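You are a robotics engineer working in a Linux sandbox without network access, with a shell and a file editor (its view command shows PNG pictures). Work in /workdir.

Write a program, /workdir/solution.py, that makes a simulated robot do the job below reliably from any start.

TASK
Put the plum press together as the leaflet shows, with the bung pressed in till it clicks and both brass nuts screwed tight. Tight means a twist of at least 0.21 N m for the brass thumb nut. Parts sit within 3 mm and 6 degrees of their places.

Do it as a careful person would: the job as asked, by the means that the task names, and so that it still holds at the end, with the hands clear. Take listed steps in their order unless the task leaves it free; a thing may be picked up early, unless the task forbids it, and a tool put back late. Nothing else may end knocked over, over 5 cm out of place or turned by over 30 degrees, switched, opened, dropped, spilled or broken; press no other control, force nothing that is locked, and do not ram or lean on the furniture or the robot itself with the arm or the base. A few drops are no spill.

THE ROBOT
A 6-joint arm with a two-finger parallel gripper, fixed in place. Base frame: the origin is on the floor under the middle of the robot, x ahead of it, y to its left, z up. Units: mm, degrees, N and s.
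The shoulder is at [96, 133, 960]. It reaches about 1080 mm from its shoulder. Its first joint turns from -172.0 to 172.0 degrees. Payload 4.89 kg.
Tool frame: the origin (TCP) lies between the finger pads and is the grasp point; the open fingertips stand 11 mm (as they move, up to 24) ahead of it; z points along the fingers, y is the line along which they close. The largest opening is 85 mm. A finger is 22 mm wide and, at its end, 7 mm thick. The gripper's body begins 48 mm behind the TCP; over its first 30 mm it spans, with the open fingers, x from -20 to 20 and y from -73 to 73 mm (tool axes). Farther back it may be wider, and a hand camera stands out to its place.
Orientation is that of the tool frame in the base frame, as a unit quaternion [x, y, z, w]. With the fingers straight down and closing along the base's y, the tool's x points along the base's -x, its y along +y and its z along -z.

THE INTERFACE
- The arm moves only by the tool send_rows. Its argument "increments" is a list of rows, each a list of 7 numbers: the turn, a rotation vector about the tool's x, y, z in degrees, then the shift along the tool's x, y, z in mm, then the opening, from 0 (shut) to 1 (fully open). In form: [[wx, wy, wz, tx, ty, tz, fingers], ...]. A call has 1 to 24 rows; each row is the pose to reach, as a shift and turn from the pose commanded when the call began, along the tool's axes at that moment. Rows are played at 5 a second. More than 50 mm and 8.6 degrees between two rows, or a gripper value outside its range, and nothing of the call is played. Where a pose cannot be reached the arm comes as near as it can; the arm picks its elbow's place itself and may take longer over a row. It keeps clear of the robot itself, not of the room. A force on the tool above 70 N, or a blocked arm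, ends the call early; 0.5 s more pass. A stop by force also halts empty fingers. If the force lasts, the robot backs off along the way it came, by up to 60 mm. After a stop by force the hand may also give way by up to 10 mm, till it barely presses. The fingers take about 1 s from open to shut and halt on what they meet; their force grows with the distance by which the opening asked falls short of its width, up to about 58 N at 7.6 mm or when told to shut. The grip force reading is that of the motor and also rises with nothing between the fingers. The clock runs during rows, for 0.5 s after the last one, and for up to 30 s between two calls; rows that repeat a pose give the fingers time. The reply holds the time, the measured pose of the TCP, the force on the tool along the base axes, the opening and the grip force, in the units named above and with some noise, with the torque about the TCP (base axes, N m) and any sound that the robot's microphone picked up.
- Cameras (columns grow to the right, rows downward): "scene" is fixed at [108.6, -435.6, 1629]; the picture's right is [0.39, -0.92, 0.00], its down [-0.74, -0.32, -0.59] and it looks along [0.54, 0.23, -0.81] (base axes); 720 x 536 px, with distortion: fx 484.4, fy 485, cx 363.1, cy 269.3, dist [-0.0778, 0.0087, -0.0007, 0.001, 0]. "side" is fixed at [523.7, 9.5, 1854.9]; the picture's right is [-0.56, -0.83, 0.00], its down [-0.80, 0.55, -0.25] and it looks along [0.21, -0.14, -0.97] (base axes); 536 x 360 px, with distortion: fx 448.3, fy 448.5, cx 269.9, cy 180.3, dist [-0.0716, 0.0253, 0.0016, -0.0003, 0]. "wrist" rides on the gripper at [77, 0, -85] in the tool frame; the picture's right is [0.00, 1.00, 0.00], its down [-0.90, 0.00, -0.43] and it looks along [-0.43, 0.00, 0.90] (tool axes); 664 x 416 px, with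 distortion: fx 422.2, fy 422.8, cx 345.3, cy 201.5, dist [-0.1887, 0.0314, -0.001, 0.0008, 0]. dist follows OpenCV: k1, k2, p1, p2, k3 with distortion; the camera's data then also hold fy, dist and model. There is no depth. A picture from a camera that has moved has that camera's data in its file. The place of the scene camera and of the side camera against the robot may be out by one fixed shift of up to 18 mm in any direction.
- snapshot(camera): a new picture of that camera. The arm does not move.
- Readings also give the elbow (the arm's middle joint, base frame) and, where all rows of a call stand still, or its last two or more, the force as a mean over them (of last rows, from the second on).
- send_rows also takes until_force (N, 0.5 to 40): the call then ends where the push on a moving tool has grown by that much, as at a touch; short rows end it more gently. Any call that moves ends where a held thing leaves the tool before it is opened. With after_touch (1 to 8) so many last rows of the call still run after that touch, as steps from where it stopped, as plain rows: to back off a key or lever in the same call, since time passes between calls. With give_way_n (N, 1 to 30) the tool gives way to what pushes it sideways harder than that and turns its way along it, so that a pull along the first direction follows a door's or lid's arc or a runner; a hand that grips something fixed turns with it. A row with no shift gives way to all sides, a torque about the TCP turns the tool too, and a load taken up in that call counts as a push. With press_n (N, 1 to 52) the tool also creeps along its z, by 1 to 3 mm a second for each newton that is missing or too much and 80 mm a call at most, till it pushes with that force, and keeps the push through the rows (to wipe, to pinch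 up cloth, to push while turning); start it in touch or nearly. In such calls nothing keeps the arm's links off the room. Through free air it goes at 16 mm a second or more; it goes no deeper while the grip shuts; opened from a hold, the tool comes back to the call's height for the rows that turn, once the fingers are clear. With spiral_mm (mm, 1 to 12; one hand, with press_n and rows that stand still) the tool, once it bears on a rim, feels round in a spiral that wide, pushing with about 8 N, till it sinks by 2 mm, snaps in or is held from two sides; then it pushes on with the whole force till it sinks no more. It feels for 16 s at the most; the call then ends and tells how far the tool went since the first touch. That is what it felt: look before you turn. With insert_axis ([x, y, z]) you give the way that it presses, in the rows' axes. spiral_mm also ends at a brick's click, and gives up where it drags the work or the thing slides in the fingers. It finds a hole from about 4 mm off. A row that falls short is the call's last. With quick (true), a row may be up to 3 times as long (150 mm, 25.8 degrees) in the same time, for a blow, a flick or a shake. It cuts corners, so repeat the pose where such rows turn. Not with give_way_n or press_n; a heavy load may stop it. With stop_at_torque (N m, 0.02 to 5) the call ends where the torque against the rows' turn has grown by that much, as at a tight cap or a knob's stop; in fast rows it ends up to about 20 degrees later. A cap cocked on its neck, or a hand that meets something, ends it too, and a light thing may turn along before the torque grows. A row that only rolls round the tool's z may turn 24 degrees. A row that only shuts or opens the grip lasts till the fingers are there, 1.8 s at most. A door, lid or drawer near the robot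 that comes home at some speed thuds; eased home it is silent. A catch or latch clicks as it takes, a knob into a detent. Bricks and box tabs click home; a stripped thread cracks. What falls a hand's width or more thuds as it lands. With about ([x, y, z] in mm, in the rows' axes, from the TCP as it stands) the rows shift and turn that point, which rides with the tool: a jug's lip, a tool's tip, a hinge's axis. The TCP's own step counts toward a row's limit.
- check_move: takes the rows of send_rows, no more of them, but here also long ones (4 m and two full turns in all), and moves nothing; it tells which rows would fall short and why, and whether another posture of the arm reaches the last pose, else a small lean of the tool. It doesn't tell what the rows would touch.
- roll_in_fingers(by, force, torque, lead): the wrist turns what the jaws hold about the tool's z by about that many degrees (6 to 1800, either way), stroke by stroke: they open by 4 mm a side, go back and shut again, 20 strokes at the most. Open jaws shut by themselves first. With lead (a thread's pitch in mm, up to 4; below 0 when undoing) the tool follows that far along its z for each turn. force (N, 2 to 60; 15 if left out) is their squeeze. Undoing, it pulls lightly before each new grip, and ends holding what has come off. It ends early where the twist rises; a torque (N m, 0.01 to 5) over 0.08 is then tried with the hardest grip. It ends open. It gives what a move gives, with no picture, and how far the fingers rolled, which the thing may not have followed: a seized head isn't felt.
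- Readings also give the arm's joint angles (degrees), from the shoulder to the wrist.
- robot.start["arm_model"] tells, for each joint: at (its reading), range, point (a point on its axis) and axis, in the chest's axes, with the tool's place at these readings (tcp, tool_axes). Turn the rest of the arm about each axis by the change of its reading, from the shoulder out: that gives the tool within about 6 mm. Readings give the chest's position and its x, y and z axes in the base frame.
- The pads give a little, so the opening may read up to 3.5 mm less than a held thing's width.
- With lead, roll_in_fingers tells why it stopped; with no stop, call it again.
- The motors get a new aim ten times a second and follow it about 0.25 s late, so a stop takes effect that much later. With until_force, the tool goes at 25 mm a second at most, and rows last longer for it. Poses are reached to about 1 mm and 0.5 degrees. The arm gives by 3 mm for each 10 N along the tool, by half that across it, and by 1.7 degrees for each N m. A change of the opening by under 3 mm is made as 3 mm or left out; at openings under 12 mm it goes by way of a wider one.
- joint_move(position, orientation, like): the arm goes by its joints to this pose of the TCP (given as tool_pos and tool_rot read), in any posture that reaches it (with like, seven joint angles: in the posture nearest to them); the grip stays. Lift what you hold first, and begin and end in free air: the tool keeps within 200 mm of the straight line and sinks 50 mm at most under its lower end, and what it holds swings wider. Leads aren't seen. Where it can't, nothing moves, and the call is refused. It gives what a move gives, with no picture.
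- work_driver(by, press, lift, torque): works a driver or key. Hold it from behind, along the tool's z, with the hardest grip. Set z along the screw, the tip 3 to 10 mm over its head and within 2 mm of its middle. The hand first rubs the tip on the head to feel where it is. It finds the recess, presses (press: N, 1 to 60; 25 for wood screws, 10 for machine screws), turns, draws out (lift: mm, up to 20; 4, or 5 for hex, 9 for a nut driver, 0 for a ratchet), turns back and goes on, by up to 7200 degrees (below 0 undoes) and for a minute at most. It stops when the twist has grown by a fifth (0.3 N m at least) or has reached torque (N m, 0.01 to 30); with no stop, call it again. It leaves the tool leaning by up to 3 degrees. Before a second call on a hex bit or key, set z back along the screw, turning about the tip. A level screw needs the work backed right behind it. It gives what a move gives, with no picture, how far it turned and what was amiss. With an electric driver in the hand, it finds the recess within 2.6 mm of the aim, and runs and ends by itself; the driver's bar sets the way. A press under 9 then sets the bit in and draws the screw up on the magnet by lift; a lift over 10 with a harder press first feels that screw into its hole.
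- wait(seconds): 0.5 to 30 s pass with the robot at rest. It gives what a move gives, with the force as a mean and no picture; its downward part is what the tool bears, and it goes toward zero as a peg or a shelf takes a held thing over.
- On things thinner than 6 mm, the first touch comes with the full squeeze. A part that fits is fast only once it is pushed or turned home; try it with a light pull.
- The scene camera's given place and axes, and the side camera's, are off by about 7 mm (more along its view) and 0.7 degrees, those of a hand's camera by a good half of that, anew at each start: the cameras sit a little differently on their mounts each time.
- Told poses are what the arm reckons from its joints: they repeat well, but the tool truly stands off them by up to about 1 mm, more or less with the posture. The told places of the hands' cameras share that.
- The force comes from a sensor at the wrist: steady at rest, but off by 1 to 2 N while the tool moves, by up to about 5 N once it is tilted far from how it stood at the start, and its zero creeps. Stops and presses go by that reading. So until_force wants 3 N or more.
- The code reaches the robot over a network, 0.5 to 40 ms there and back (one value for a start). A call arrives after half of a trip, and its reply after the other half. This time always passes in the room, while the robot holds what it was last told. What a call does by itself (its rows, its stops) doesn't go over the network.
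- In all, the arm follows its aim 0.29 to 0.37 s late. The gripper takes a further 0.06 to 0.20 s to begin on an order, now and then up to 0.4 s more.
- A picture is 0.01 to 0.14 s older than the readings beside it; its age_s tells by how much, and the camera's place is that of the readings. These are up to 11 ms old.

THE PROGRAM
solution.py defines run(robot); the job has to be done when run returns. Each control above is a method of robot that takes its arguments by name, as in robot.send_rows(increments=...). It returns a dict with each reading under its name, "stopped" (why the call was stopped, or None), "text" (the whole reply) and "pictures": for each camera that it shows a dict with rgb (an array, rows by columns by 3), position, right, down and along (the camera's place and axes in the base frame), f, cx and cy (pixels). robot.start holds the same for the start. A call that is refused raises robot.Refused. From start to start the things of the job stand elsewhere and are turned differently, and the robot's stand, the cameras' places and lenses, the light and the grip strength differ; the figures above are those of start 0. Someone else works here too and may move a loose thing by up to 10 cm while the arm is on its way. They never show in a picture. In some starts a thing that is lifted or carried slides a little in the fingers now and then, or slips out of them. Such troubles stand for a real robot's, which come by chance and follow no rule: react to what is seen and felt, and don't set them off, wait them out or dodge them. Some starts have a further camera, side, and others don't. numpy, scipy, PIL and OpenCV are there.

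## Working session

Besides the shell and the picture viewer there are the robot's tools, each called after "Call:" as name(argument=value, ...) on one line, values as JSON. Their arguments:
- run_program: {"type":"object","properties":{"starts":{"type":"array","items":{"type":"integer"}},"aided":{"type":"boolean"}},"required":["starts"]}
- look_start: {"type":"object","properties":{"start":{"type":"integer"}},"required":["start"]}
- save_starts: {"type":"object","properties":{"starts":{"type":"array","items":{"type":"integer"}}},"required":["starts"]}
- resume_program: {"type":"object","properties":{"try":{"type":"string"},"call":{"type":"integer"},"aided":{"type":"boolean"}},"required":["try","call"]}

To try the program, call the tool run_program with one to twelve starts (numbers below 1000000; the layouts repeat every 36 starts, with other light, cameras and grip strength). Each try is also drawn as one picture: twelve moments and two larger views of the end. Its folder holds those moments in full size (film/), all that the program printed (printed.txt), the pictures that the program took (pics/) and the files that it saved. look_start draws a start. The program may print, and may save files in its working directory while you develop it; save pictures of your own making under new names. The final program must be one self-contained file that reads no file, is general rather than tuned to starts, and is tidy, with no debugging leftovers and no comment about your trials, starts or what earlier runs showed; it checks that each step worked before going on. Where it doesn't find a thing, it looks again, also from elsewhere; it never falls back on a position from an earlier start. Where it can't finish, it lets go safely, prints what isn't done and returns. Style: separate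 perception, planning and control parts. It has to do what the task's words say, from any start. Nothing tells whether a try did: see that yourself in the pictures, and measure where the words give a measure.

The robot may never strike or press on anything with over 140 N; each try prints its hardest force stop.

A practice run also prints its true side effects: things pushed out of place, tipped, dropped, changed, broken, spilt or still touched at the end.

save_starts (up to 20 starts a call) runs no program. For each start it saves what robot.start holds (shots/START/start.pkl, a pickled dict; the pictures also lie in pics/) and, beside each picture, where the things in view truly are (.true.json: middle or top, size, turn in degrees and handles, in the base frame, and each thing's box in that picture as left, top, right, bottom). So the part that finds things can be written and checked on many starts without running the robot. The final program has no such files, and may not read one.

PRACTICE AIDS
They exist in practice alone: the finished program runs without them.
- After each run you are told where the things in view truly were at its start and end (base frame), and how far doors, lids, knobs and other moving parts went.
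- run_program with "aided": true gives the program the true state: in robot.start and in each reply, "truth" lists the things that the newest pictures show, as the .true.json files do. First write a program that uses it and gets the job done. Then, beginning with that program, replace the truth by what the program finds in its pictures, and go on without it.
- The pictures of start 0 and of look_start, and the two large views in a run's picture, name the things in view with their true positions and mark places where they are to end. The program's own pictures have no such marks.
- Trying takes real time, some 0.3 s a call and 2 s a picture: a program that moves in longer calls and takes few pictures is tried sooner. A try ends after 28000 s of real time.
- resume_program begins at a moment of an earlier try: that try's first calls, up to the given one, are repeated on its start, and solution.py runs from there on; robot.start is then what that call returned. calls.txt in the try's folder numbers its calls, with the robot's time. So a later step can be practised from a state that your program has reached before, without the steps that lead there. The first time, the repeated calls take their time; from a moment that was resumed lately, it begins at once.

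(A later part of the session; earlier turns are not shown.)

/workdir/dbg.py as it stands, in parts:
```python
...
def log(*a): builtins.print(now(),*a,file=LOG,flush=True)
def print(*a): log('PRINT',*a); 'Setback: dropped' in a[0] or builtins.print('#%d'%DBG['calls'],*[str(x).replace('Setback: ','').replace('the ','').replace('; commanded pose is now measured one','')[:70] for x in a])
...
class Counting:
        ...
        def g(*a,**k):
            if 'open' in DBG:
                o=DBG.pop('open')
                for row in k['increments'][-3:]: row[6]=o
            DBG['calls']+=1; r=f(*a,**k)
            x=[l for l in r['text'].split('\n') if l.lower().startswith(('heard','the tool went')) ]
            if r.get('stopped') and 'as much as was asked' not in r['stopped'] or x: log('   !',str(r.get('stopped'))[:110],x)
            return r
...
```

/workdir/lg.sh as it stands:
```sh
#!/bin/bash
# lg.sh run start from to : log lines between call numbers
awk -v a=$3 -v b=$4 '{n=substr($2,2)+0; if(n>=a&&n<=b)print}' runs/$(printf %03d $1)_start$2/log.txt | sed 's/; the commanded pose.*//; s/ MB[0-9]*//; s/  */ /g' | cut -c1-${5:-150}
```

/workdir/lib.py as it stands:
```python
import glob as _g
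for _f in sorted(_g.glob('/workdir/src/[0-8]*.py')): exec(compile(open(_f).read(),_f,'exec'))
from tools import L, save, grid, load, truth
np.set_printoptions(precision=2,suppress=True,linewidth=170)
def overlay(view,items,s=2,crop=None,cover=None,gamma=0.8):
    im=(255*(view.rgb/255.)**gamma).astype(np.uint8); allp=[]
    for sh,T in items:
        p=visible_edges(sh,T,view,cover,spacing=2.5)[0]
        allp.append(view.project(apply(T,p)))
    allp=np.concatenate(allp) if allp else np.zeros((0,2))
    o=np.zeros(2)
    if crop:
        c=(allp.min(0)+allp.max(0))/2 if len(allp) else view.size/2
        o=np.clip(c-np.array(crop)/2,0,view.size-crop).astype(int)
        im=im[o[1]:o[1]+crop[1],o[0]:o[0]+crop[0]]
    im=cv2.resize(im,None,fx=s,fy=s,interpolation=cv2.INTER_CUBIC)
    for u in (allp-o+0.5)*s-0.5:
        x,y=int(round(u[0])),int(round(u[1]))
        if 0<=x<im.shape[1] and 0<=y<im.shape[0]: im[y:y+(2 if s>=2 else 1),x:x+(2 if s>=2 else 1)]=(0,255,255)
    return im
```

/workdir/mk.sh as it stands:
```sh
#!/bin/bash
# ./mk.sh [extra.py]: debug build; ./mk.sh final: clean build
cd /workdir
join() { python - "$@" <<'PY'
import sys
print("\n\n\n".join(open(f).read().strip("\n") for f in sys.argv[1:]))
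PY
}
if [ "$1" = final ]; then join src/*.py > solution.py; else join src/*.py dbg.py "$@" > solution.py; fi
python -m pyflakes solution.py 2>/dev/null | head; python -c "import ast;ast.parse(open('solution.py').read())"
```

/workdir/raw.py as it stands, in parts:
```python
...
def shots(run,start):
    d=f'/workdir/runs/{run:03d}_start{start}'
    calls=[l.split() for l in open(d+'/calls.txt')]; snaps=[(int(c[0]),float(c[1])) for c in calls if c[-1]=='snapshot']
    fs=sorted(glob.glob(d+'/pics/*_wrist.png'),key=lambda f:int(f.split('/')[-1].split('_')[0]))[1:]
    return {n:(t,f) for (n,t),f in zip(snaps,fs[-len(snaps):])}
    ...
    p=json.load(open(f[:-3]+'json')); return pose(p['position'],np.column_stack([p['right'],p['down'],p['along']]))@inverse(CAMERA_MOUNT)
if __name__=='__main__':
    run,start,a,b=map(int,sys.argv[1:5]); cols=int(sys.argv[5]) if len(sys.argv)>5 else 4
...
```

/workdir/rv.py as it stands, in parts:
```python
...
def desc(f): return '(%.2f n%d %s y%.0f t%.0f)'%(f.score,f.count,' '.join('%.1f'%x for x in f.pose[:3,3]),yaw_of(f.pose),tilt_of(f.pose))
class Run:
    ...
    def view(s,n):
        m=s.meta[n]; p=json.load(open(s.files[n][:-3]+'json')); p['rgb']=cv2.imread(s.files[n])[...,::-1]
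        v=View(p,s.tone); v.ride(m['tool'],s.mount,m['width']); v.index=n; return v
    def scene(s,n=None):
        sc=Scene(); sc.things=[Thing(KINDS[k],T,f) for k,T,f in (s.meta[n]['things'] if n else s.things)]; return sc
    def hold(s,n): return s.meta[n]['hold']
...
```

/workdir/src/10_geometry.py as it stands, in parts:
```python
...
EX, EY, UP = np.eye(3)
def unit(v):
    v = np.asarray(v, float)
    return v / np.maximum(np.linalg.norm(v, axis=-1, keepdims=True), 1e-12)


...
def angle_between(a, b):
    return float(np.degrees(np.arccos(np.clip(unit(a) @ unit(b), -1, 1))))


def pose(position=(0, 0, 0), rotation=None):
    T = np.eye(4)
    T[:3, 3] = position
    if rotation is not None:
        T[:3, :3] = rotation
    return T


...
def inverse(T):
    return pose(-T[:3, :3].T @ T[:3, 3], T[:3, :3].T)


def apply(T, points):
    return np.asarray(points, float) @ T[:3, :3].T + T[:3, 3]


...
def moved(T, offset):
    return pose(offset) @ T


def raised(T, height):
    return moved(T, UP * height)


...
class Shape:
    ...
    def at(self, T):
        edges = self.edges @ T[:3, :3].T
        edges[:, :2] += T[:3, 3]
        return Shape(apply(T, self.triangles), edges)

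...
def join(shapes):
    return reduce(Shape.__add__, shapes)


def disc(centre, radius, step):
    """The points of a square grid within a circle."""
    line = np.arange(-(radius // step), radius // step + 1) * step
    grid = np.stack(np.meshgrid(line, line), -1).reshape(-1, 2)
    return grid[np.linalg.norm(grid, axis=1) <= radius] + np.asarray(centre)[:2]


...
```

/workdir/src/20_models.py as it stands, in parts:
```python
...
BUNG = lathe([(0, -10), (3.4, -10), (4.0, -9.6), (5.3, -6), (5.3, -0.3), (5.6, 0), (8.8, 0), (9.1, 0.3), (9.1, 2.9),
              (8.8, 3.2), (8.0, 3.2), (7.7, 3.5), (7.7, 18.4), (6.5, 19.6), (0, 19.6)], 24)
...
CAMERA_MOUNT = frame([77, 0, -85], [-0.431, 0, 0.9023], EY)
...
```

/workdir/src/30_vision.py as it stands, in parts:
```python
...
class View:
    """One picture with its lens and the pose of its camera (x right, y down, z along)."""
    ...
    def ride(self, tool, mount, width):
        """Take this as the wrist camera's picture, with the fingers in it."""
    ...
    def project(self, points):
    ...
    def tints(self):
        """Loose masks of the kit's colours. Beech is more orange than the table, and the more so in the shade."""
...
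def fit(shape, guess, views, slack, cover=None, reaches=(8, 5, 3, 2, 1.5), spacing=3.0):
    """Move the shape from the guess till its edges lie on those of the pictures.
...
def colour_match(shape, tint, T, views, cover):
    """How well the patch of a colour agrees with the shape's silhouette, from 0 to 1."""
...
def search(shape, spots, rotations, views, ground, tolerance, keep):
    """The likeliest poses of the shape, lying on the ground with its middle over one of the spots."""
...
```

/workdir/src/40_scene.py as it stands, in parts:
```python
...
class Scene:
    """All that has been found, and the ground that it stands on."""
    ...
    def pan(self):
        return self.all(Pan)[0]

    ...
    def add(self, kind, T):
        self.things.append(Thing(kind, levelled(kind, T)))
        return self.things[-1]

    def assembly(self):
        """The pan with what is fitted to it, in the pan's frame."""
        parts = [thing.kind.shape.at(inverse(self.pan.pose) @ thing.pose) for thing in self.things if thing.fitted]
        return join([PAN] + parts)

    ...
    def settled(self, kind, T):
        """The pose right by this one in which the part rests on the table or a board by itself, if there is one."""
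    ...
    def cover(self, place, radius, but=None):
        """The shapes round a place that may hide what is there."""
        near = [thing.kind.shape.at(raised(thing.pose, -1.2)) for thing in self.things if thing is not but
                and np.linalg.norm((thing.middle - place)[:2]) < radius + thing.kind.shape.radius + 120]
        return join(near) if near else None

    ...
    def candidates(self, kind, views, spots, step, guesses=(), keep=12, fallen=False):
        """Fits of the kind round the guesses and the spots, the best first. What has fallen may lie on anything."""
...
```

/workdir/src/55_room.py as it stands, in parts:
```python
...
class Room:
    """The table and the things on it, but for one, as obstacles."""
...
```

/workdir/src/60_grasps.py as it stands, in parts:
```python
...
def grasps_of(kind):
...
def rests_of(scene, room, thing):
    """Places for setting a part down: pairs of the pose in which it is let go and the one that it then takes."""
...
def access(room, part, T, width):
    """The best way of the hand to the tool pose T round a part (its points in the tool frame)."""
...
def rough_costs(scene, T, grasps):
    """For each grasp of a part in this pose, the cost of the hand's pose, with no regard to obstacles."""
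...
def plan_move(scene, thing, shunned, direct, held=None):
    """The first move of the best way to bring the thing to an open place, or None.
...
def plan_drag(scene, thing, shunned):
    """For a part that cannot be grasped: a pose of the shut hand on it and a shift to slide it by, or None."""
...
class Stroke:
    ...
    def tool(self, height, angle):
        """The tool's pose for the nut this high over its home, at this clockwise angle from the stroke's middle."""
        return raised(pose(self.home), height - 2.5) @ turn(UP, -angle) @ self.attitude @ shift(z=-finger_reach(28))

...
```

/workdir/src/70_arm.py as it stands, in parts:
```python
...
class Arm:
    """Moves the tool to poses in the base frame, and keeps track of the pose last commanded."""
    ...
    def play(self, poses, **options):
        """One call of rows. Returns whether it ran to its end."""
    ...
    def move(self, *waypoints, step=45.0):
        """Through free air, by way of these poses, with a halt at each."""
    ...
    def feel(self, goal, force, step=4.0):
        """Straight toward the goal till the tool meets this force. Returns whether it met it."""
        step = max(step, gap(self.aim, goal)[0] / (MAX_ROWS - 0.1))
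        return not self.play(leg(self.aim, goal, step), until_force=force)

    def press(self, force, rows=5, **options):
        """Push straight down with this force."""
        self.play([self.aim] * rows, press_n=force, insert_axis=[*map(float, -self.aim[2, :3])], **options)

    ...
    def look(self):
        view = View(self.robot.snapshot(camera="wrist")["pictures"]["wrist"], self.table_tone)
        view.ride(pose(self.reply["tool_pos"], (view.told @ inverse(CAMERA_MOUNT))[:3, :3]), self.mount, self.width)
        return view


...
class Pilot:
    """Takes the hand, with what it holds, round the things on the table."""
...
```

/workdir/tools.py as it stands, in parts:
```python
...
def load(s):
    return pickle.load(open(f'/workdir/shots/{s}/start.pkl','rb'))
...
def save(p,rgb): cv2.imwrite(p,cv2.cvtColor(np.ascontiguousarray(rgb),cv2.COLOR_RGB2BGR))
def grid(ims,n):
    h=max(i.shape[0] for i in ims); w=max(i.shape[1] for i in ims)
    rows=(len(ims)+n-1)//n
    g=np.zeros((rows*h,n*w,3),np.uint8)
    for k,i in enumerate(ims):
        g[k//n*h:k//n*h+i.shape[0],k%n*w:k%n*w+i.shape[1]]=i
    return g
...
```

View /workdir/tmp/a.png

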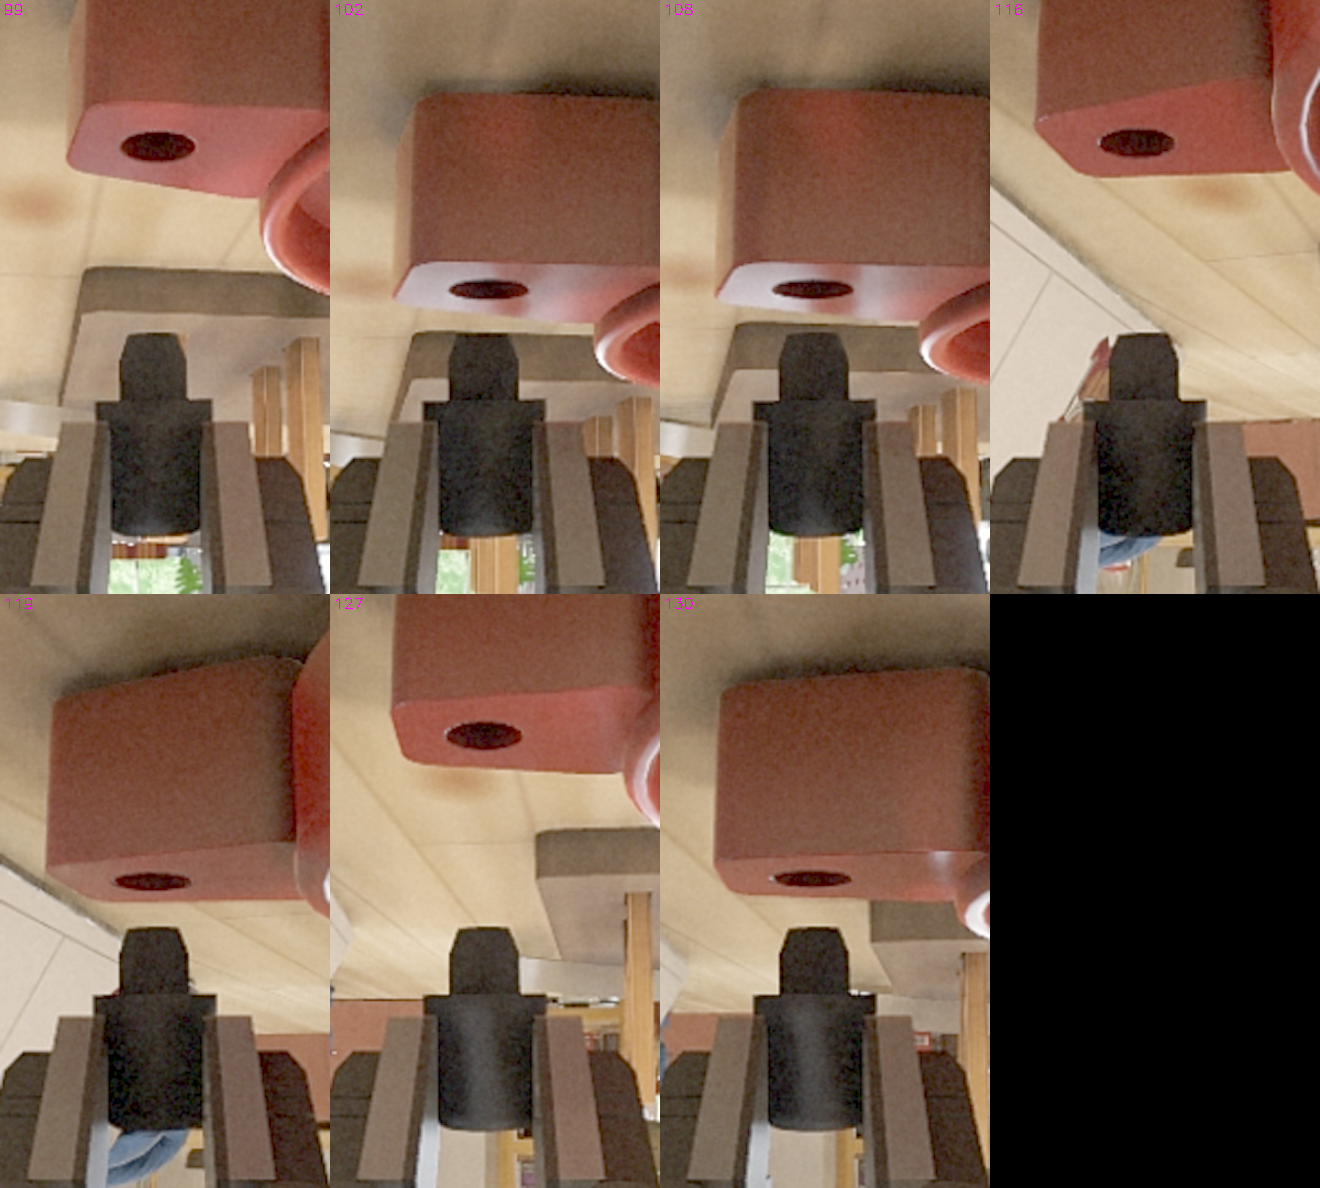

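View /workdir/tmp/b.png

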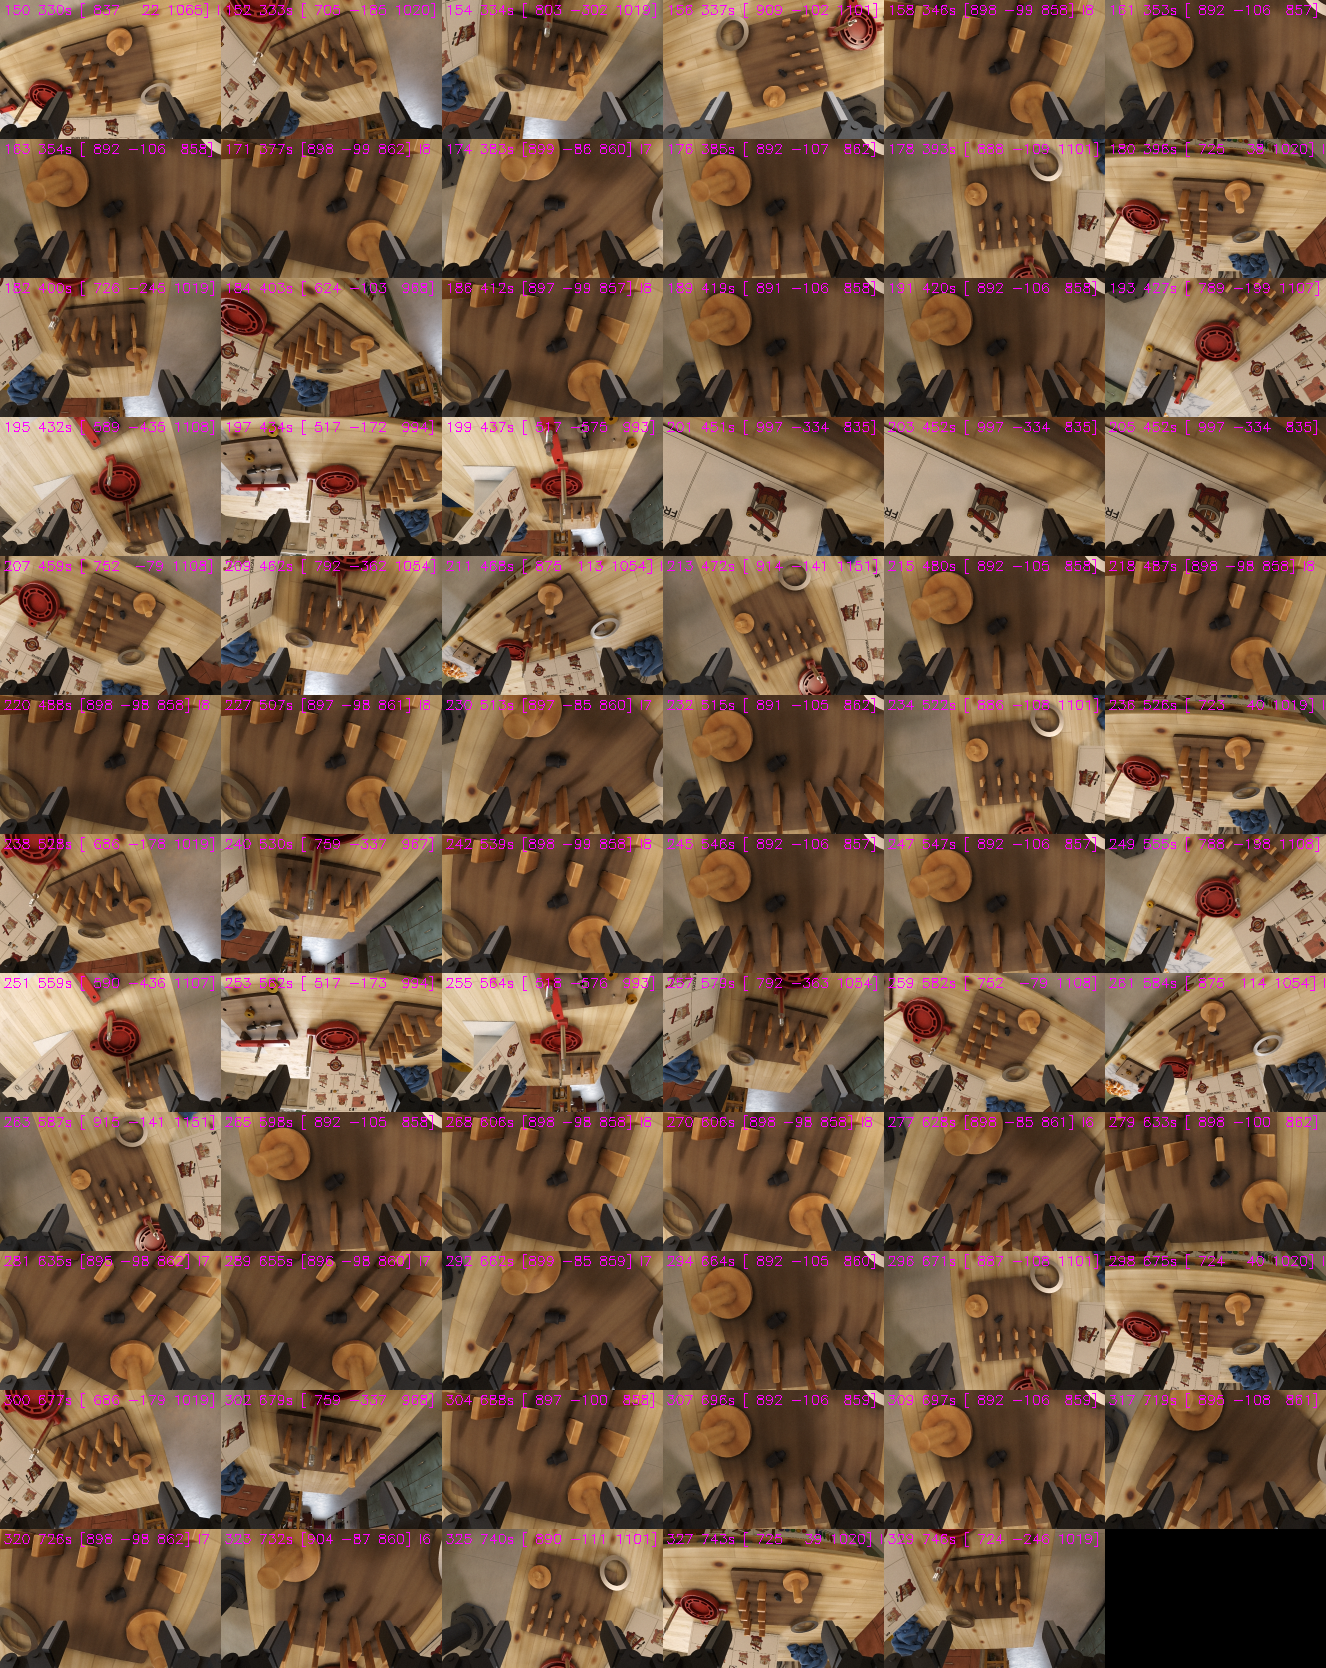

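```bash
cd /workdir; export OMP_NUM_THREADS=1; ./lg.sh 31 221237 4 20 170 | grep calib; ./lg.sh 31 221237 69 93 170; python - <<'E'
import glob,re
for f in sorted(glob.glob('runs/0[23][0-9]_*/log.txt')):
    L=open(f).read().split('\n')
    if int(f[5:8])<27: continue
    ks=[k for k,l in enumerate(L) if 'press 10  ' in l and 'spiral' not in l]
    for k in ks:
        t=[l for l in L[:k] if 'touch' in l][-1]; pl=[l for l in L[:k] if 'PLAN bung' in l][-1:]
        z=[re.search(r'press (\d+) +\[ *(\S+) +(\S+) +(\S+)\]',l) for l in L[k:k+14]]
        print(f[5:-8], pl and pl[0].split('lean')[1][:6], re.sub(' +',' ',t.split('touch')[1].split('F')[0]), [(m[1],m[4]) if m else 'snap' for m,l in zip(z,L[k:k+14]) if m or 'snap' in l])
E
```

```text
 17.0 #10 calib (0.55 n5870 746.4 -362.6 740.9 y39 t0) [ 2.8 -0.3 -7.6 0. -0.3 0.2]
 17.0 #10 calib (0.55 n5871 746.4 -362.6 740.9 y39 t0) [ 2.9 -0.3 -7.6 0. -0.3 0.2]
 17.0 #10 calib (0.55 n5870 746.4 -362.6 740.9 y39 t0) [ 2.9 -0.3 -7.6 0. -0.3 0.2]
 186.0 #69 check bung v 69 0.74 n79 [ 0.1 2.3 0. 0. -0. 0.2]
 191.2 #72 grip w 14.8 F [ 0.3 -0.8 2.9]
 198.4 #75 held bung v 75 0.65 n59 [-0.5 0.1 0.3 -0.1 -0.1 -0.1] w14.8
 198.4 #75 pan v 75 0.56 n914 [-0.5 1.4] 0.1
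 201.2 #78 held bung v 78 0.67 n58 [-0. 0.1 0.1 -0.1 -0. -0.2] w15.6
 201.2 #78 pan v 78 0.51 n884 [1.3 2.7] 0.4
 209.6 #84 pan v 80,82,84 0.58 n1798 [-0.3 -0.1] -0.4
 216.5 #86 touch [0.4 0.2 9.1] F [ 0.5 -1. -5.7]
 218.1 #87 press 10 [ 796.2 -453.7 800.7] F [-2.5 3.4 9.5] w 15.6
 218.1 #88 ! None ['heard: snap']
 219.7 #88 press 20 [ 795.7 -453.7 797.1] F [-3.9 2.8 17.9] w 15.6
 224.5 #93 check bung v 93 0.60 n63 [-0.1 -0.3 1. -0.1 -0.2 0. ]
 224.5 #93 PLAN stave [ 962. -240. 787.] t0 final [ 702. -378. 802.] w8 lean 24/24 acc 0.0/0.0 1s
028_start12  12/10  [-0.1 -0.1 9.4]  [('10', '800.3'), 'snap', ('20', '811.6')]
028_start18  65/30  [-0.4 0.1 12.4]  [('20', '800.7'), ('20', '817.4'), ('30', '816.5'), 'snap', ('45', '811.6')]
028_start20  55/40  [-0.6 0.2 12.3]  [('10', '803.7'), ('20', '801.1'), ('30', '816.1'), 'snap', ('38', '811.9')]
028_start21  65/30  [-0.3 -0.4 12. ]  [('20', '799.6'), ('20', '816.3'), ('30', '815.6'), 'snap', ('38', '811.1')]
028_start22  65/30  [-0.3 0.5 12.8]  [('20', '816.5'), ('30', '815.7'), 'snap', ('38', '810.4')]
028_start25  10/10  [-0. 0.5 13.1]  [('10', '804.9'), ('20', '802.3'), ('30', '815.8'), 'snap', ('38', '811.4')]
028_start26  10/10  [-0.5 0.4 13.3]  [('10', '804.9'), ('20', '802.3'), ('20', '816.8'), 'snap', ('30', '811.8')]
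028_start32  9/10   [-0.1 -0.1 12.3]  [('10', '803.3'), ('20', '800.6'), ('20', '816.6'), ('30', '815.5'), 'snap', ('38', '811.2')]
031_start221237  44/50  [0.4 0.2 9.1]  [('10', '800.7'), 'snap', ('20', '797.1')]
031_start756458  8/10   [ 0.7 -0.6 11.2]  [('10', '804.3'), ('20', '802.5'), 'snap', ('30', '812.5')]
```

```bash
cd /workdir; export OMP_NUM_THREADS=1; python - <<'E'
import glob,re,numpy as np
seen=set()
for f in sorted(glob.glob('runs/0[123][0-9]_*/log.txt'))[::-1]:
    s=f[9:-8]
    L=open(f).read().split('\n')
    c=[l for l in L if ' calib ' in l]
    if not c or s in seen: continue
    z=[];fin=False
    for l in L:
        if 'PLAN' in l: fin='PLAN stave' in l and 'final' in l and re.search(r'lean \d/\d ',l)
        if fin and 'touch' in l: z.append(float(re.search(r'touch \[(.*?)\]',l)[1].split()[2])); fin=False
    if len(z)<3: continue
    seen.add(s)
    m=re.search(r'\((\S+) n\d+ \S+ \S+ (\S+) .*\[(.*)\]',c[-1]); pz=float(m[2])
    print(f[5:-8].ljust(16),m[1],pz,'touch %.1f'%np.median(z),'sum %.1f'%(pz+np.median(z)-740),re.sub(' +',' ',m[3]))
E
```

```text
028_start32      0.54 738.7 touch 3.3 sum 2.0  2. -4.1 -1.5 -0.4 -0.1 0.2
028_start26      0.58 739.6 touch 2.7 sum 2.3 -4. 2.5 6.8 0.1 0.3 -0.4
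028_start25      0.47 738.9 touch 3.3 sum 2.2  3.3 -4. -0.1 -0.5 -0.1 -0.4
028_start22      0.59 739.3 touch 2.8 sum 2.1 -2.7 -0.5 -8.8 0.3 -0.2 0.1
028_start21      0.53 738.7 touch 3.4 sum 2.1  0. -2.9 4. 0. 0.3 -0.2
028_start18      0.54 739.5 touch 2.9 sum 2.4  2.4 -1. -0.7 -0.2 0.2 0.1
028_start12      0.55 739.4 touch 2.9 sum 2.3  1.9 -1.9 2.3 0.4 -0.3 0.5
024_start2       0.52 740.7 touch 13.1 sum 13.8 -0. 0.5 4.5 -0.1 0.6 -0.9
024_start17      0.57 739.6 touch 3.0 sum 2.6  0.1 4.1 2.8 -0.2 -0.2 -0.3
024_start14      0.54 739.9 touch 2.8 sum 2.6  1.3 0.8 -7.1 0.2 -0. 0. 
024_start13      0.52 739.3 touch 2.8 sum 2.1 -3.4 -5.6 -1.9 0.2 -0.2 0.3
019_start35      0.51 739.3 touch 2.8 sum 2.1 -2. -2.6 -4.5 -0.6 0.1 -0.1
019_start34      0.55 740.5 touch 2.7 sum 3.2  0.2 -1.4 8.3 -0.2 0.1 -0.2
019_start33      0.45 739.8 touch 2.6 sum 2.4  0.8 -2. -9. 0. -0.3 0.3
019_start29      0.59 740.4 touch 2.3 sum 2.7  0.4 2.1 -5.8 0.1 -0.1 -0.2
019_start28      0.49 740.6 touch 2.8 sum 3.4  0.8 0.8 2.6 0.2 -0.2 0.1
019_start27      0.53 739.8 touch 3.0 sum 2.8 -2.3 0.6 -8.7 -0.1 0.2 -0. 
```

```bash
cd /workdir; cat > tmp/x1.py <<'E'
def _run(robot):
    arm=Arm(robot); arm.opening=0; Pilot(arm,Scene())
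    def show(s): builtins.print(s,arm.pose[:3,3],arm.force,arm.width,[l for l in arm.reply['text'].split('\n') if l.lower().startswith(('heard','the tool','stopped'))])
    show('start'); arm.look()
    for f in (10,20):
        arm.press(f); show(f); arm.look()
    arm.press(10,rows=3,spiral_mm=5); show('spiral'); arm.look()
    for f in (20,30):
        arm.press(f); show(f); arm.look()
E
./mk.sh tmp/x1.py
```

```text
(no output)
```

Call:
resume_program(try="030_start221237", call=110)

```text
start 221237: the program ran to its end; ended at 286 s after 11 calls; force stops 0; side effects: press bung is still touched; picture: runs/032_start221237/film.png
truly, at the start (base frame, mm): plum press pan middle [757.0, -377.0, 823.0], turned 39.0 degrees; press stave middle [820.0, -99.0, 786.0], turned -135.0 degrees; press stave middle [781.0, -138.0, 786.0], turned -135.0 degrees; press stave middle [856.0, -134.0, 786.0], turned -135.0 degrees; press stave middle [817.0, -173.0, 786.0], turned -135.0 degrees; press stave middle [891.0, -169.0, 786.0], turned -135.0 degrees; press stave middle [852.0, -208.0, 786.0], turned -135.0 degrees; press stave middle [926.0, -205.0, 786.0], turned -135.0 degrees; press stave middle [888.0, -244.0, 786.0], turned -135.0 degrees; press stave middle [962.0, -240.0, 786.0], turned -135.0 degrees; press stave middle [923.0, -279.0, 786.0], turned -135.0 degrees; press hoop middle [1101.0, -135.0, 758.0], turned 139.0 degrees; press piston middle [878.0, -22.0, 797.0], turned 73.0 degrees; press yoke middle [563.0, -554.0, 812.0], turned -129.0 degrees; press handle middle [533.0, -491.0, 764.0], turned -119.0 degrees; brass thumb nut middle [476.0, -465.0, 764.0], turned 140.0 degrees
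truly, at the end (base frame, mm): plum press pan middle [757.0, -377.0, 823.0], turned 39.0 degrees; press stave middle [820.0, -99.0, 786.0], turned -135.0 degrees; press stave middle [781.0, -138.0, 786.0], turned -135.0 degrees; press stave middle [856.0, -134.0, 786.0], turned -135.0 degrees; press stave middle [817.0, -173.0, 786.0], turned -135.0 degrees; press stave middle [891.0, -169.0, 786.0], turned -135.0 degrees; press stave middle [852.0, -208.0, 786.0], turned -135.0 degrees; press stave middle [926.0, -205.0, 786.0], turned -135.0 degrees; press stave middle [888.0, -244.0, 786.0], turned -135.0 degrees; press stave middle [962.0, -240.0, 786.0], turned -135.0 degrees; press stave middle [923.0, -279.0, 786.0], turned -135.0 degrees; press hoop middle [1101.0, -135.0, 758.0], turned 139.0 degrees; press piston middle [878.0, -22.0, 797.0], turned 73.0 degrees; press yoke middle [563.0, -554.0, 812.0], turned -129.0 degrees; press handle middle [533.0, -491.0, 764.0], turned -119.0 degrees; brass thumb nut middle [476.0, -465.0, 764.0], turned 140.0 degrees
start [ 799.1 -451.1  804.3] [ 0.4 -0.2 -1.4] 15.6 ["stopped in row 4: the force on the tool changed by as much as was asked; the commanded pose now lies on the row's line, as far along as the tool got"]
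10 [ 799.1 -451.5  804.1] [-1.3  0.6 10.1] 15.6 []
20 [ 798.8 -452.   803.8] [-0.5  0.7 19.7] 15.6 []
spiral [ 795.5 -453.6  800.8] [ 0.9  0.2 -1.9] 15.6 ['the tool went since the first touch: [-3.6, -1.6, -3.4]', 'stopped in row 3: it sank and bears again, or is held from two sides; the commanded pose is now the measured one']
20 [ 794.9 -454.2  795.6] [-2.8  1.6 15.3] 15.6 ['heard: snap']
30 [ 794.6 -455.5  794.4] [-5.4  2.  28.9] 16.0 []
END  285.8 #11 CPU 1 MB87 fitted 0
```

```bash
cd /workdir; export OMP_NUM_THREADS=1 OPENBLAS_NUM_THREADS=1; cat > tmp/t2.py <<'E'
import sys; sys.path.insert(0,'/workdir')
from rv import *
import re
for run,st in ((31,221237),(31,756458),(28,18),(28,20),(28,21),(28,22),(28,26)):
    r=Run(run,st); res={0:[],1:[],3:[]}; lean=[]
    ns=[int(m[1]) for l in open(r.d+'/log.txt') if (m:=re.search(r'pan v (\d+) ',l))]
    T=np.array([t['centre'][:2] for n in ns for t in (r.meta[n]['truth'] or []) if t['name'].endswith('pan')])
    for n in ns:
        v=r.view(n); sc=r.scene(n); h=r.hold(n)
        if h: sc.things[h[0]].pose=v.tool@h[1]
        others=join([t.kind.shape.at(t.pose) for t in sc.things if not t.fitted and t.kind is not Pan])
        lean.append(angle_between(v.camera[:3,2],-UP))
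        for z in res:
            f=fit(sc.assembly(),sc.pan.pose,[v],(3,3,z,0,0,2),others,(9,6,4,2.5),4.0); res[z].append(np.append((f.pose-sc.pan.pose)[:3,3],f.score))
    lean=np.array(lean); print(run,st)
    for z in res:
        a=np.array(res[z]); d=np.linalg.norm(a[:,:2],axis=1)
        print('  z',z,'steep: rms %.2f max %.2f'%(np.sqrt(np.mean(d[lean<55]**2)),d[lean<55].max()),'dz %.1f'%a[lean<55,2].mean(),' low:',np.round(d[lean>=55],1),np.round(a[lean>=55,2],1))
E
python tmp/t2.py
```

```text
Traceback (most recent call last):
  File "/workdir/tmp/t2.py", line 11, in <module>
    others=join([t.kind.shape.at(t.pose) for t in sc.things if not t.fitted and t.kind is not Pan])
  File "/workdir/src/10_geometry.py", line 167, in join
    return reduce(Shape.__add__, shapes)
TypeError: reduce() of empty iterable with no initial value
```

```bash
cd /workdir; export OMP_NUM_THREADS=1 OPENBLAS_NUM_THREADS=1; cat > tmp/t3.py <<'E'
import sys; sys.path.insert(0,'/workdir')
from rv import *
from raw import shots
r=Run(31,221237); S=shots(30,221237)
def view(n,width=85):
    f=S[n][1]; p=json.load(open(f[:-3]+'json')); p['rgb']=cv2.imread(f)[...,::-1]
    v=View(p,r.tone); v.ride(v.told@inverse(CAMERA_MOUNT),r.mount,width); return v
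sc=r.scene(69); sc.things=[t for t in sc.things if t.kind is not Bung]
if __name__=='__main__':
  ims=[]
  for ns in ((144,146,148),(158,161,163),(171,174,176),(186,189,191),(227,230,232),(277,279,281)):
    vs=[view(n) for n in ns]
    fits=sc.candidates(Bung,vs,disc((895,-100),25,3.2),3.2,[],16,True)
    f=fits[0]; cover=sc.cover(f.pose[:3,3],20)
    print(ns,[desc(f) for f in fits[:3]],'raw %.2f'%fit(BUNG,f.pose,vs,(5,5,5,15,15,0),cover,(2,1.5)).score,'col %.2f'%colour_match(BUNG,'black',f.pose,vs,cover),'grain %.4f'%vs[0].grain)
    for v in vs[:2]:
        c=v.project(apply(f.pose,BUNG.middle)).astype(int); sl=np.s_[(c[1]-50)*2:(c[1]+50)*2,(c[0]-55)*2:(c[0]+55)*2]
        ims+=[overlay(v,[(BUNG,f.pose)],2)[sl], np.repeat(cv2.resize(v.tints['black'].astype(np.uint8)*255,None,fx=2,fy=2)[sl][...,None],3,2), (255*(cv2.resize(v.rgb,None,fx=2,fy=2)[sl]/255)**.5).astype(np.uint8)]
  save('tmp/a.png',grid(ims,6))
E
python tmp/t3.py
```

```text
(144, 146, 148) ['(0.39 n174 898.8 -103.5 768.8 y52 t94)', '(0.39 n173 898.8 -103.5 768.8 y-74 t94)', '(0.38 n173 898.8 -103.5 768.8 y-4 t94)'] raw 0.32 col 0.79 grain 0.0088
(158, 161, 163) ['(0.36 n222 898.8 -104.0 768.6 y-14 t97)', '(0.36 n221 898.8 -104.0 768.5 y-14 t97)', '(0.36 n222 898.8 -104.0 768.6 y-14 t97)'] raw 0.29 col 0.79 grain 0.0089
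(171, 174, 176) ['(0.31 n224 898.7 -102.9 767.4 y-9 t94)', '(0.31 n224 898.7 -102.9 767.5 y-9 t94)', '(0.30 n229 898.7 -102.9 767.4 y-71 t94)'] raw 0.26 col 0.79 grain 0.0088
(186, 189, 191) ['(0.34 n223 898.8 -103.6 769.6 y-14 t98)', '(0.33 n224 898.8 -103.6 769.5 y-17 t98)', '(0.33 n225 898.8 -103.6 769.6 y-10 t98)'] raw 0.27 col 0.80 grain 0.0088
(227, 230, 232) ['(0.30 n228 899.0 -102.6 768.3 y-10 t95)', '(0.30 n222 899.0 -102.6 768.3 y-11 t95)', '(0.29 n226 899.0 -102.6 768.3 y-9 t94)'] raw 0.25 col 0.79 grain 0.0088
(277, 279, 281) ['(0.41 n222 898.7 -103.3 768.2 y-8 t95)', '(0.41 n223 898.7 -103.3 768.2 y-8 t95)', '(0.41 n222 898.7 -103.3 768.2 y-8 t95)'] raw 0.33 col 0.82 grain 0.0088
```

View /workdir/tmp/a.png

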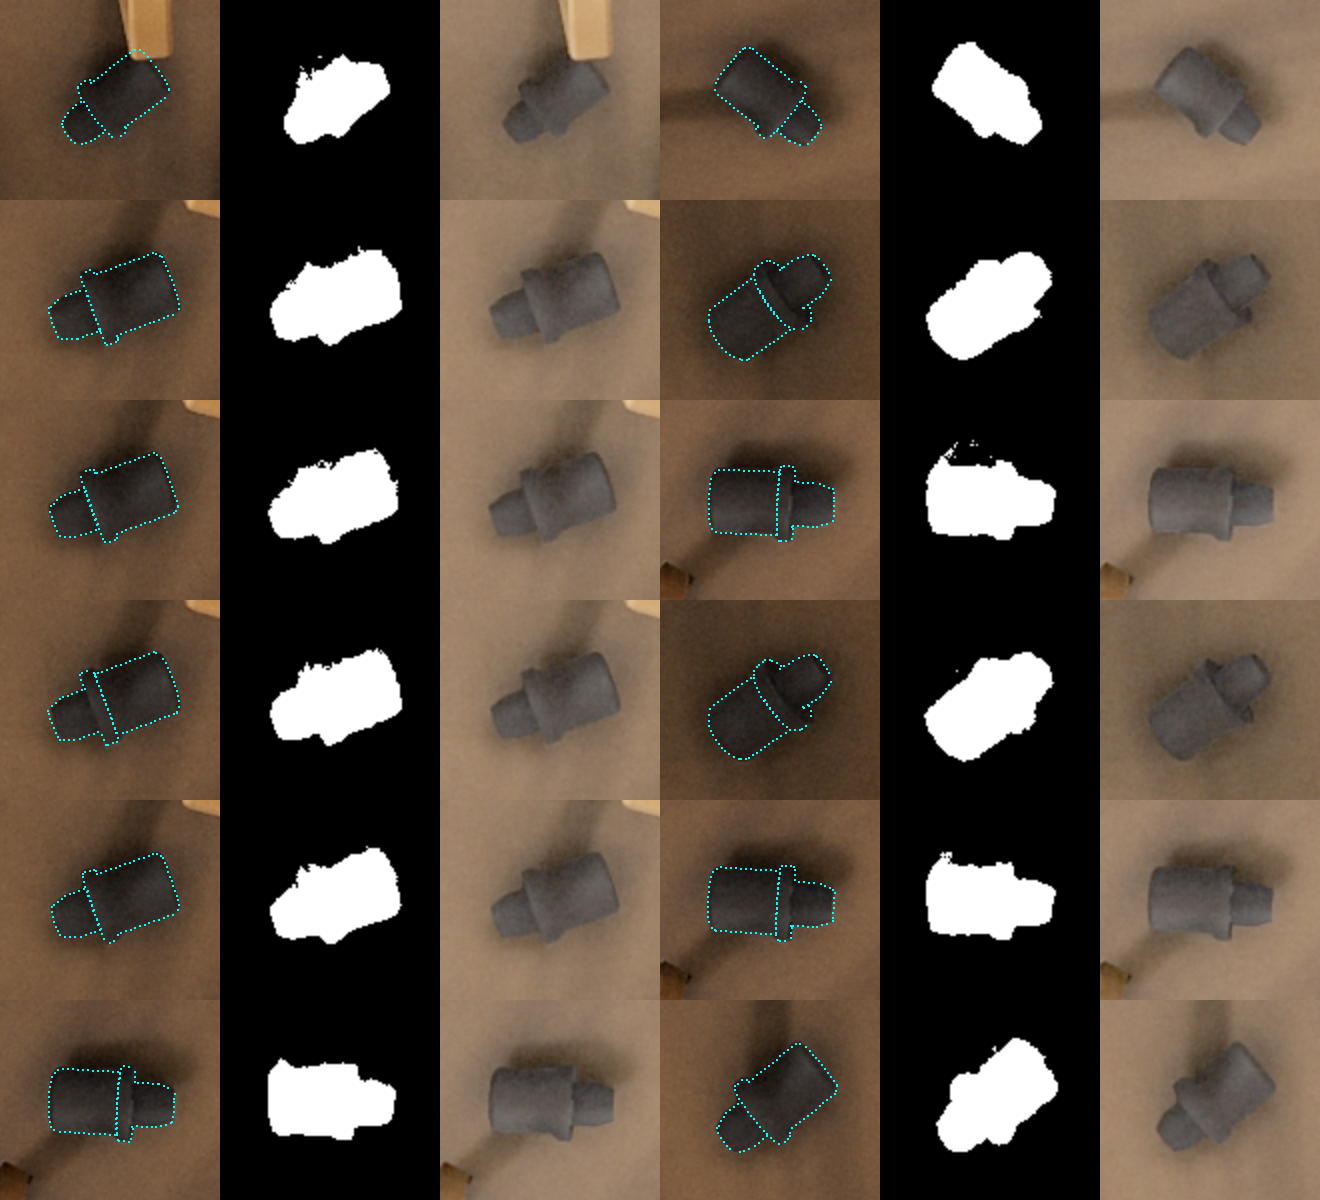

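```bash
cd /workdir; export OMP_NUM_THREADS=1 OPENBLAS_NUM_THREADS=1; sed -i 's/others=join(\[\(.*\)\])$/others=[\1]; others=join(others) if others else None/' tmp/t2.py; python tmp/t2.py; cat > tmp/t4.py <<'E'
import sys; sys.path.insert(0,'/workdir/tmp')
from t3 import *
vs=[view(n) for n in (158,161,163)]
f=sc.candidates(Bung,vs,disc((895,-100),25,3.2),3.2,[],16,True)[0]
for dz in (0,-3.3):
    b=sc.add(Bung,sc.settled(Bung,raised(f.pose,dz))); print(b.middle,b.pose[:3,2])
    t0=time.time(); m=plan_move(sc,b,(),True); print(m and (m.final,m.target[:3,3],angle_between((b.pose@m.grasp)[:3,2],-UP)),time.time()-t0)
    room=Room(sc,b); g=grasps_of(Bung); c=rough_costs(sc,b.pose,g); ok=np.flatnonzero(np.isfinite(c)); print('rough ok',len(ok))
    acc=[(k,access(room,apply(inverse(g.tools[k]),BUNG.cloud),b.pose@g.tools[k],g.widths[k]).cost) for k in ok[::5]]
    good=[k for k,a in acc if np.isfinite(a)]; print('access ok',len(good),'of',len(acc), sorted(set(round(angle_between((b.pose@g.tools[k])[:3,2],-UP)) for k in good)))
    print('rests',len(rests_of(sc,room,b)))
    d=plan_drag(sc,b,()); print('drag',d and (d[0][:3,3],d[0][:3,2],d[1]))
    sc.things.remove(b)
E
python tmp/t4.py; sed -n 163,171p runs/030_start221237/calls.txt | tr '\n' ';'
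```

```text
[ 894.09 -103.02  768.01] [-0.97  0.2  -0.12]
None 1.6646158695220947
rough ok 123
access ok 0 of 25 []
rests 96
drag (array([ 894.09, -103.02,  801.94]), array([ 0.,  0., -1.]), array([ 67.61, -18.12,   0.  ]))
[ 894.09 -103.02  764.9 ] [-0.98  0.2  -0.09]
None 1.4474096298217773
rough ok 73
access ok 0 of 15 []
rests 96
drag (array([ 894.09, -103.02,  798.76]), array([ 0.,  0., -1.]), array([ 67.61, -18.12,   0.  ]))
163 353.7 s snapshot;164 363.2 s send_rows;165 367.1 s send_rows;166 369.9 s send_rows;167 371.0 s send_rows;168 371.9 s send_rows;169 374.0 s send_rows;170 376.6 s send_rows;171 376.6 s snapshot;Traceback (most recent call last):
  File "/workdir/tmp/t2.py", line 14, in <module>
    f=fit(sc.assembly(),sc.pan.pose,[v],(3,3,z,0,0,2),others,(9,6,4,2.5),4.0); res[z].append(np.append((f.pose-sc.pan.pose)[:3,3],f.score))
                        ^^^^^^
  File "/workdir/src/40_scene.py", line 68, in pan
    return self.all(Pan)[0]
           ~~~~~~~~~~~~~^^^
IndexError: list index out of range
```

```bash
cd /workdir; export OMP_NUM_THREADS=1 OPENBLAS_NUM_THREADS=1; grep -h -A4 "DRAG bung" runs/0[12]*/log.txt | cut -c1-130 | head -20; sed -i 's/^    for n in ns:/    ns=[n for n in ns if r.scene(n).all(Pan) and r.hold(n)]\n    for n in ns:/' tmp/t2.py; python tmp/t2.py; cat > tmp/t5.py <<'E'
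import sys; sys.path.insert(0,'/workdir')
from rv import *
for run,st in ((31,221237),(31,756458),(28,18),(28,20),(28,21),(28,22),(28,26)):
    r=Run(run,st); last=None; out=[]
    for n,m in r.meta.items():
        h=m['hold']
        if h and last is not None and last==h[0] and (not out or out[-1][0]!=h[0]):
            sc=r.scene(n); t=sc.things[h[0]]; t.pose=m['tool']@h[1]
            if t.kind is not Stave or sum(o[1]=='stave' for o in out)<2:
                mv=plan_move(sc,t,(),False,(inverse(h[1]),h[2])); out.append((h[0],t.kind.name,bool(mv)))
        last=h and h[0]
    print(run,st,[o[1] for o in out if not o[2]],len(out))
E
python tmp/t5.py
```

```text
31 221237
  z 0 steep: rms 0.76 max 1.71 dz 0.0  low: [1.5 3.  1.  0.3] [0. 0. 0. 0.]
  z 1 steep: rms 0.75 max 1.71 dz 0.1  low: [1.  0.6 1.  0.1] [0.4 0.8 0.1 0.3]
  z 3 steep: rms 0.75 max 1.71 dz 0.1  low: [1.  0.7 1.  0.1] [0.4 0.9 0.1 0.3]
31 756458
  z 0 steep: rms 0.49 max 1.15 dz -0.0  low: [1.1 0.3] [-0. -0.]
  z 1 steep: rms 0.52 max 1.22 dz -0.3  low: [1.  0.3] [-0.1 -0.4]
  z 3 steep: rms 0.53 max 1.22 dz -0.3  low: [1.  0.3] [-0.1 -0.5]
28 18
  z 0 steep: rms 0.43 max 1.03 dz -0.0  low: [0.8 0.5] [-0. -0.]
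  z 1 steep: rms 0.44 max 0.99 dz -0.2  low: [0.9 0.6] [-0.2 -0. ]
  z 3 steep: rms 0.44 max 0.99 dz -0.2  low: [0.9 0.6] [-0.2 -0. ]
28 20
  z 0 steep: rms 0.52 max 1.31 dz -0.0  low: [0.9 0.7] [ 0. -0.]
  z 1 steep: rms 0.53 max 1.29 dz -0.2  low: [0.9 0.3] [ 0.  -0.2]
  z 3 steep: rms 0.54 max 1.29 dz -0.2  low: [0.9 0.3] [ 0.  -0.2]
28 21
  z 0 steep: rms 0.40 max 0.86 dz -0.0  low: [0.9 0.5 0.5] [0. 0. 0.]
  z 1 steep: rms 0.41 max 0.88 dz -0.2  low: [0.8 1.  0.4] [ 0.1 -0.1  0.2]
  z 3 steep: rms 0.41 max 0.88 dz -0.2  low: [0.8 1.  0.3] [ 0.1 -0.1  0.2]
28 22
  z 0 steep: rms 0.30 max 0.66 dz -0.0  low: [0.5 0.2 0.3] [ 0. -0.  0.]
  z 1 steep: rms 0.31 max 0.65 dz -0.1  low: [0.4 0.1 0.3] [ 0.4 -0.2 -0.2]
  z 3 steep: rms 0.31 max 0.65 dz -0.1  low: [0.4 0.1 0.3] [ 0.4 -0.2 -0.2]
28 26
  z 0 steep: rms 0.32 max 0.71 dz -0.0  low: [0.4 0.6] [ 0. -0.]
  z 1 steep: rms 0.34 max 0.71 dz -0.3  low: [0.4 0.6] [ 0.3 -0.2]
  z 3 steep: rms 0.34 max 0.71 dz -0.3  low: [0.4 0.6] [ 0.3 -0.2]
31 221237 ['bung', 'hoop', 'handle'] 9
31 756458 ['bung', 'hoop'] 9
28 18 ['bung'] 10
28 20 [] 8
28 21 ['nut'] 9
28 22 ['hoop'] 10
28 26 ['bung', 'hoop'] 9
```

```bash
cd /workdir; cat > tmp/x1.py <<'E'
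def _run(robot):
    arm=Arm(robot); arm.opening=0; Pilot(arm,Scene())
    def show(s): builtins.print(s,arm.pose[:3,3],arm.force,[l[:40] for l in arm.reply['text'].split('\n') if l.lower().startswith(('heard','the tool','stopped'))])
    show('start'); arm.look(); way=unit([67.6,-18.1,0])
    arm.press(8); show('press')
    arm.feel(moved(arm.aim,70*way),14); show('drag14'); arm.look()
    for k in range(8):
        arm.play([moved(arm.aim,2*way),moved(arm.aim,4*way)]); show(k); arm.look()
    arm.move(raised(arm.aim,40)); arm.look()
E
./mk.sh tmp/x1.py
```

```text
(no output)
```

Call:
resume_program(try="030_start221237", call=166)

```text
start 221237: the program ran to its end; ended at 387 s after 23 calls; force stops 0; side effects: none; picture: runs/033_start221237/film.png
truly, at the start (base frame, mm): plum press pan middle [757.0, -377.0, 823.0], turned 39.0 degrees; press stave middle [820.0, -99.0, 786.0], turned -135.0 degrees; press stave middle [781.0, -138.0, 786.0], turned -135.0 degrees; press stave middle [856.0, -134.0, 786.0], turned -135.0 degrees; press stave middle [817.0, -173.0, 786.0], turned -135.0 degrees; press stave middle [891.0, -169.0, 786.0], turned -135.0 degrees; press stave middle [852.0, -208.0, 786.0], turned -135.0 degrees; press stave middle [926.0, -205.0, 786.0], turned -135.0 degrees; press stave middle [888.0, -244.0, 786.0], turned -135.0 degrees; press stave middle [962.0, -240.0, 786.0], turned -135.0 degrees; press stave middle [923.0, -279.0, 786.0], turned -135.0 degrees; press hoop middle [1101.0, -135.0, 758.0], turned 139.0 degrees; press piston middle [878.0, -22.0, 797.0], turned 73.0 degrees; press yoke middle [563.0, -554.0, 812.0], turned -129.0 degrees; press handle middle [533.0, -491.0, 764.0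], turned -119.0 degrees; brass thumb nut middle [476.0, -465.0, 764.0], turned 140.0 degrees
truly, at the end (base frame, mm): plum press pan middle [757.0, -377.0, 823.0], turned 39.0 degrees; press stave middle [820.0, -99.0, 786.0], turned -135.0 degrees; press stave middle [781.0, -138.0, 786.0], turned -135.0 degrees; press stave middle [856.0, -134.0, 786.0], turned -135.0 degrees; press stave middle [817.0, -173.0, 786.0], turned -135.0 degrees; press stave middle [891.0, -169.0, 786.0], turned -136.0 degrees; press stave middle [852.0, -208.0, 786.0], turned -135.0 degrees; press stave middle [926.0, -205.0, 786.0], turned -135.0 degrees; press stave middle [888.0, -244.0, 786.0], turned -135.0 degrees; press stave middle [962.0, -240.0, 786.0], turned -135.0 degrees; press stave middle [923.0, -279.0, 786.0], turned -135.0 degrees; press hoop middle [1101.0, -135.0, 758.0], turned 139.0 degrees; press piston middle [878.0, -22.0, 797.0], turned 73.0 degrees; press yoke middle [563.0, -554.0, 812.0], turned -129.0 degrees; press handle middle [533.0, -491.0, 764.0], turned -119.0 degrees; brass thumb nut middle [476.0, -465.0, 764.0], turned 140.0 degrees
start [ 895.3 -103.6  799.4] [ 0.  -0.2  0.3] []
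press [ 895.9 -103.8  798. ] [-0.2 -0.4  8.5] []
drag14 [ 963.1 -121.3  793.3] [-0.4  0.   0. ] []
0 [ 966.8 -122.9  793.2] [-0.2 -0.3  0.1] []
1 [ 970.9 -123.6  793. ] [ 0.  -0.2  0.1] []
2 [ 974.6 -124.3  792.6] [-0.1 -0.7 -0.1] []
3 [ 976.1 -125.5  792.7] [-0.1 -0.3 -0.1] []
4 [ 976.  -125.5  792.9] [ 0.  -0.4 -0.1] []
5 [ 978.4 -126.1  792.8] [-0.2 -0.5 -0.3] []
6 [ 978.5 -126.1  792.7] [ 0.  -0.7 -0.1] []
7 [ 978.8 -127.2  792.8] [-0.3 -0.7 -0.4] []
Traceback (most recent call last):
  File "solution.py", line 2458, in run
    try: _run(robot)
         ~~~~^^^^^^^
  File "solution.py", line 2490, in _run
    arm.move(raised(arm.aim,40)); arm.look()
    ~~~~~~~~^^^^^^^^^^^^^^^^^^^^
  File "solution.py", line 2449, in _move
    try: return _move0(s,*w,**k)
                ~~~~~~^^^^^^^^^^
  File "solution.py", line 1684, in move
    raise Setback("the arm fell short of its goal")
<run_path>.Setback: the arm fell short of its goal

END  386.9 #23 CPU 1 MB87 fitted 0
```

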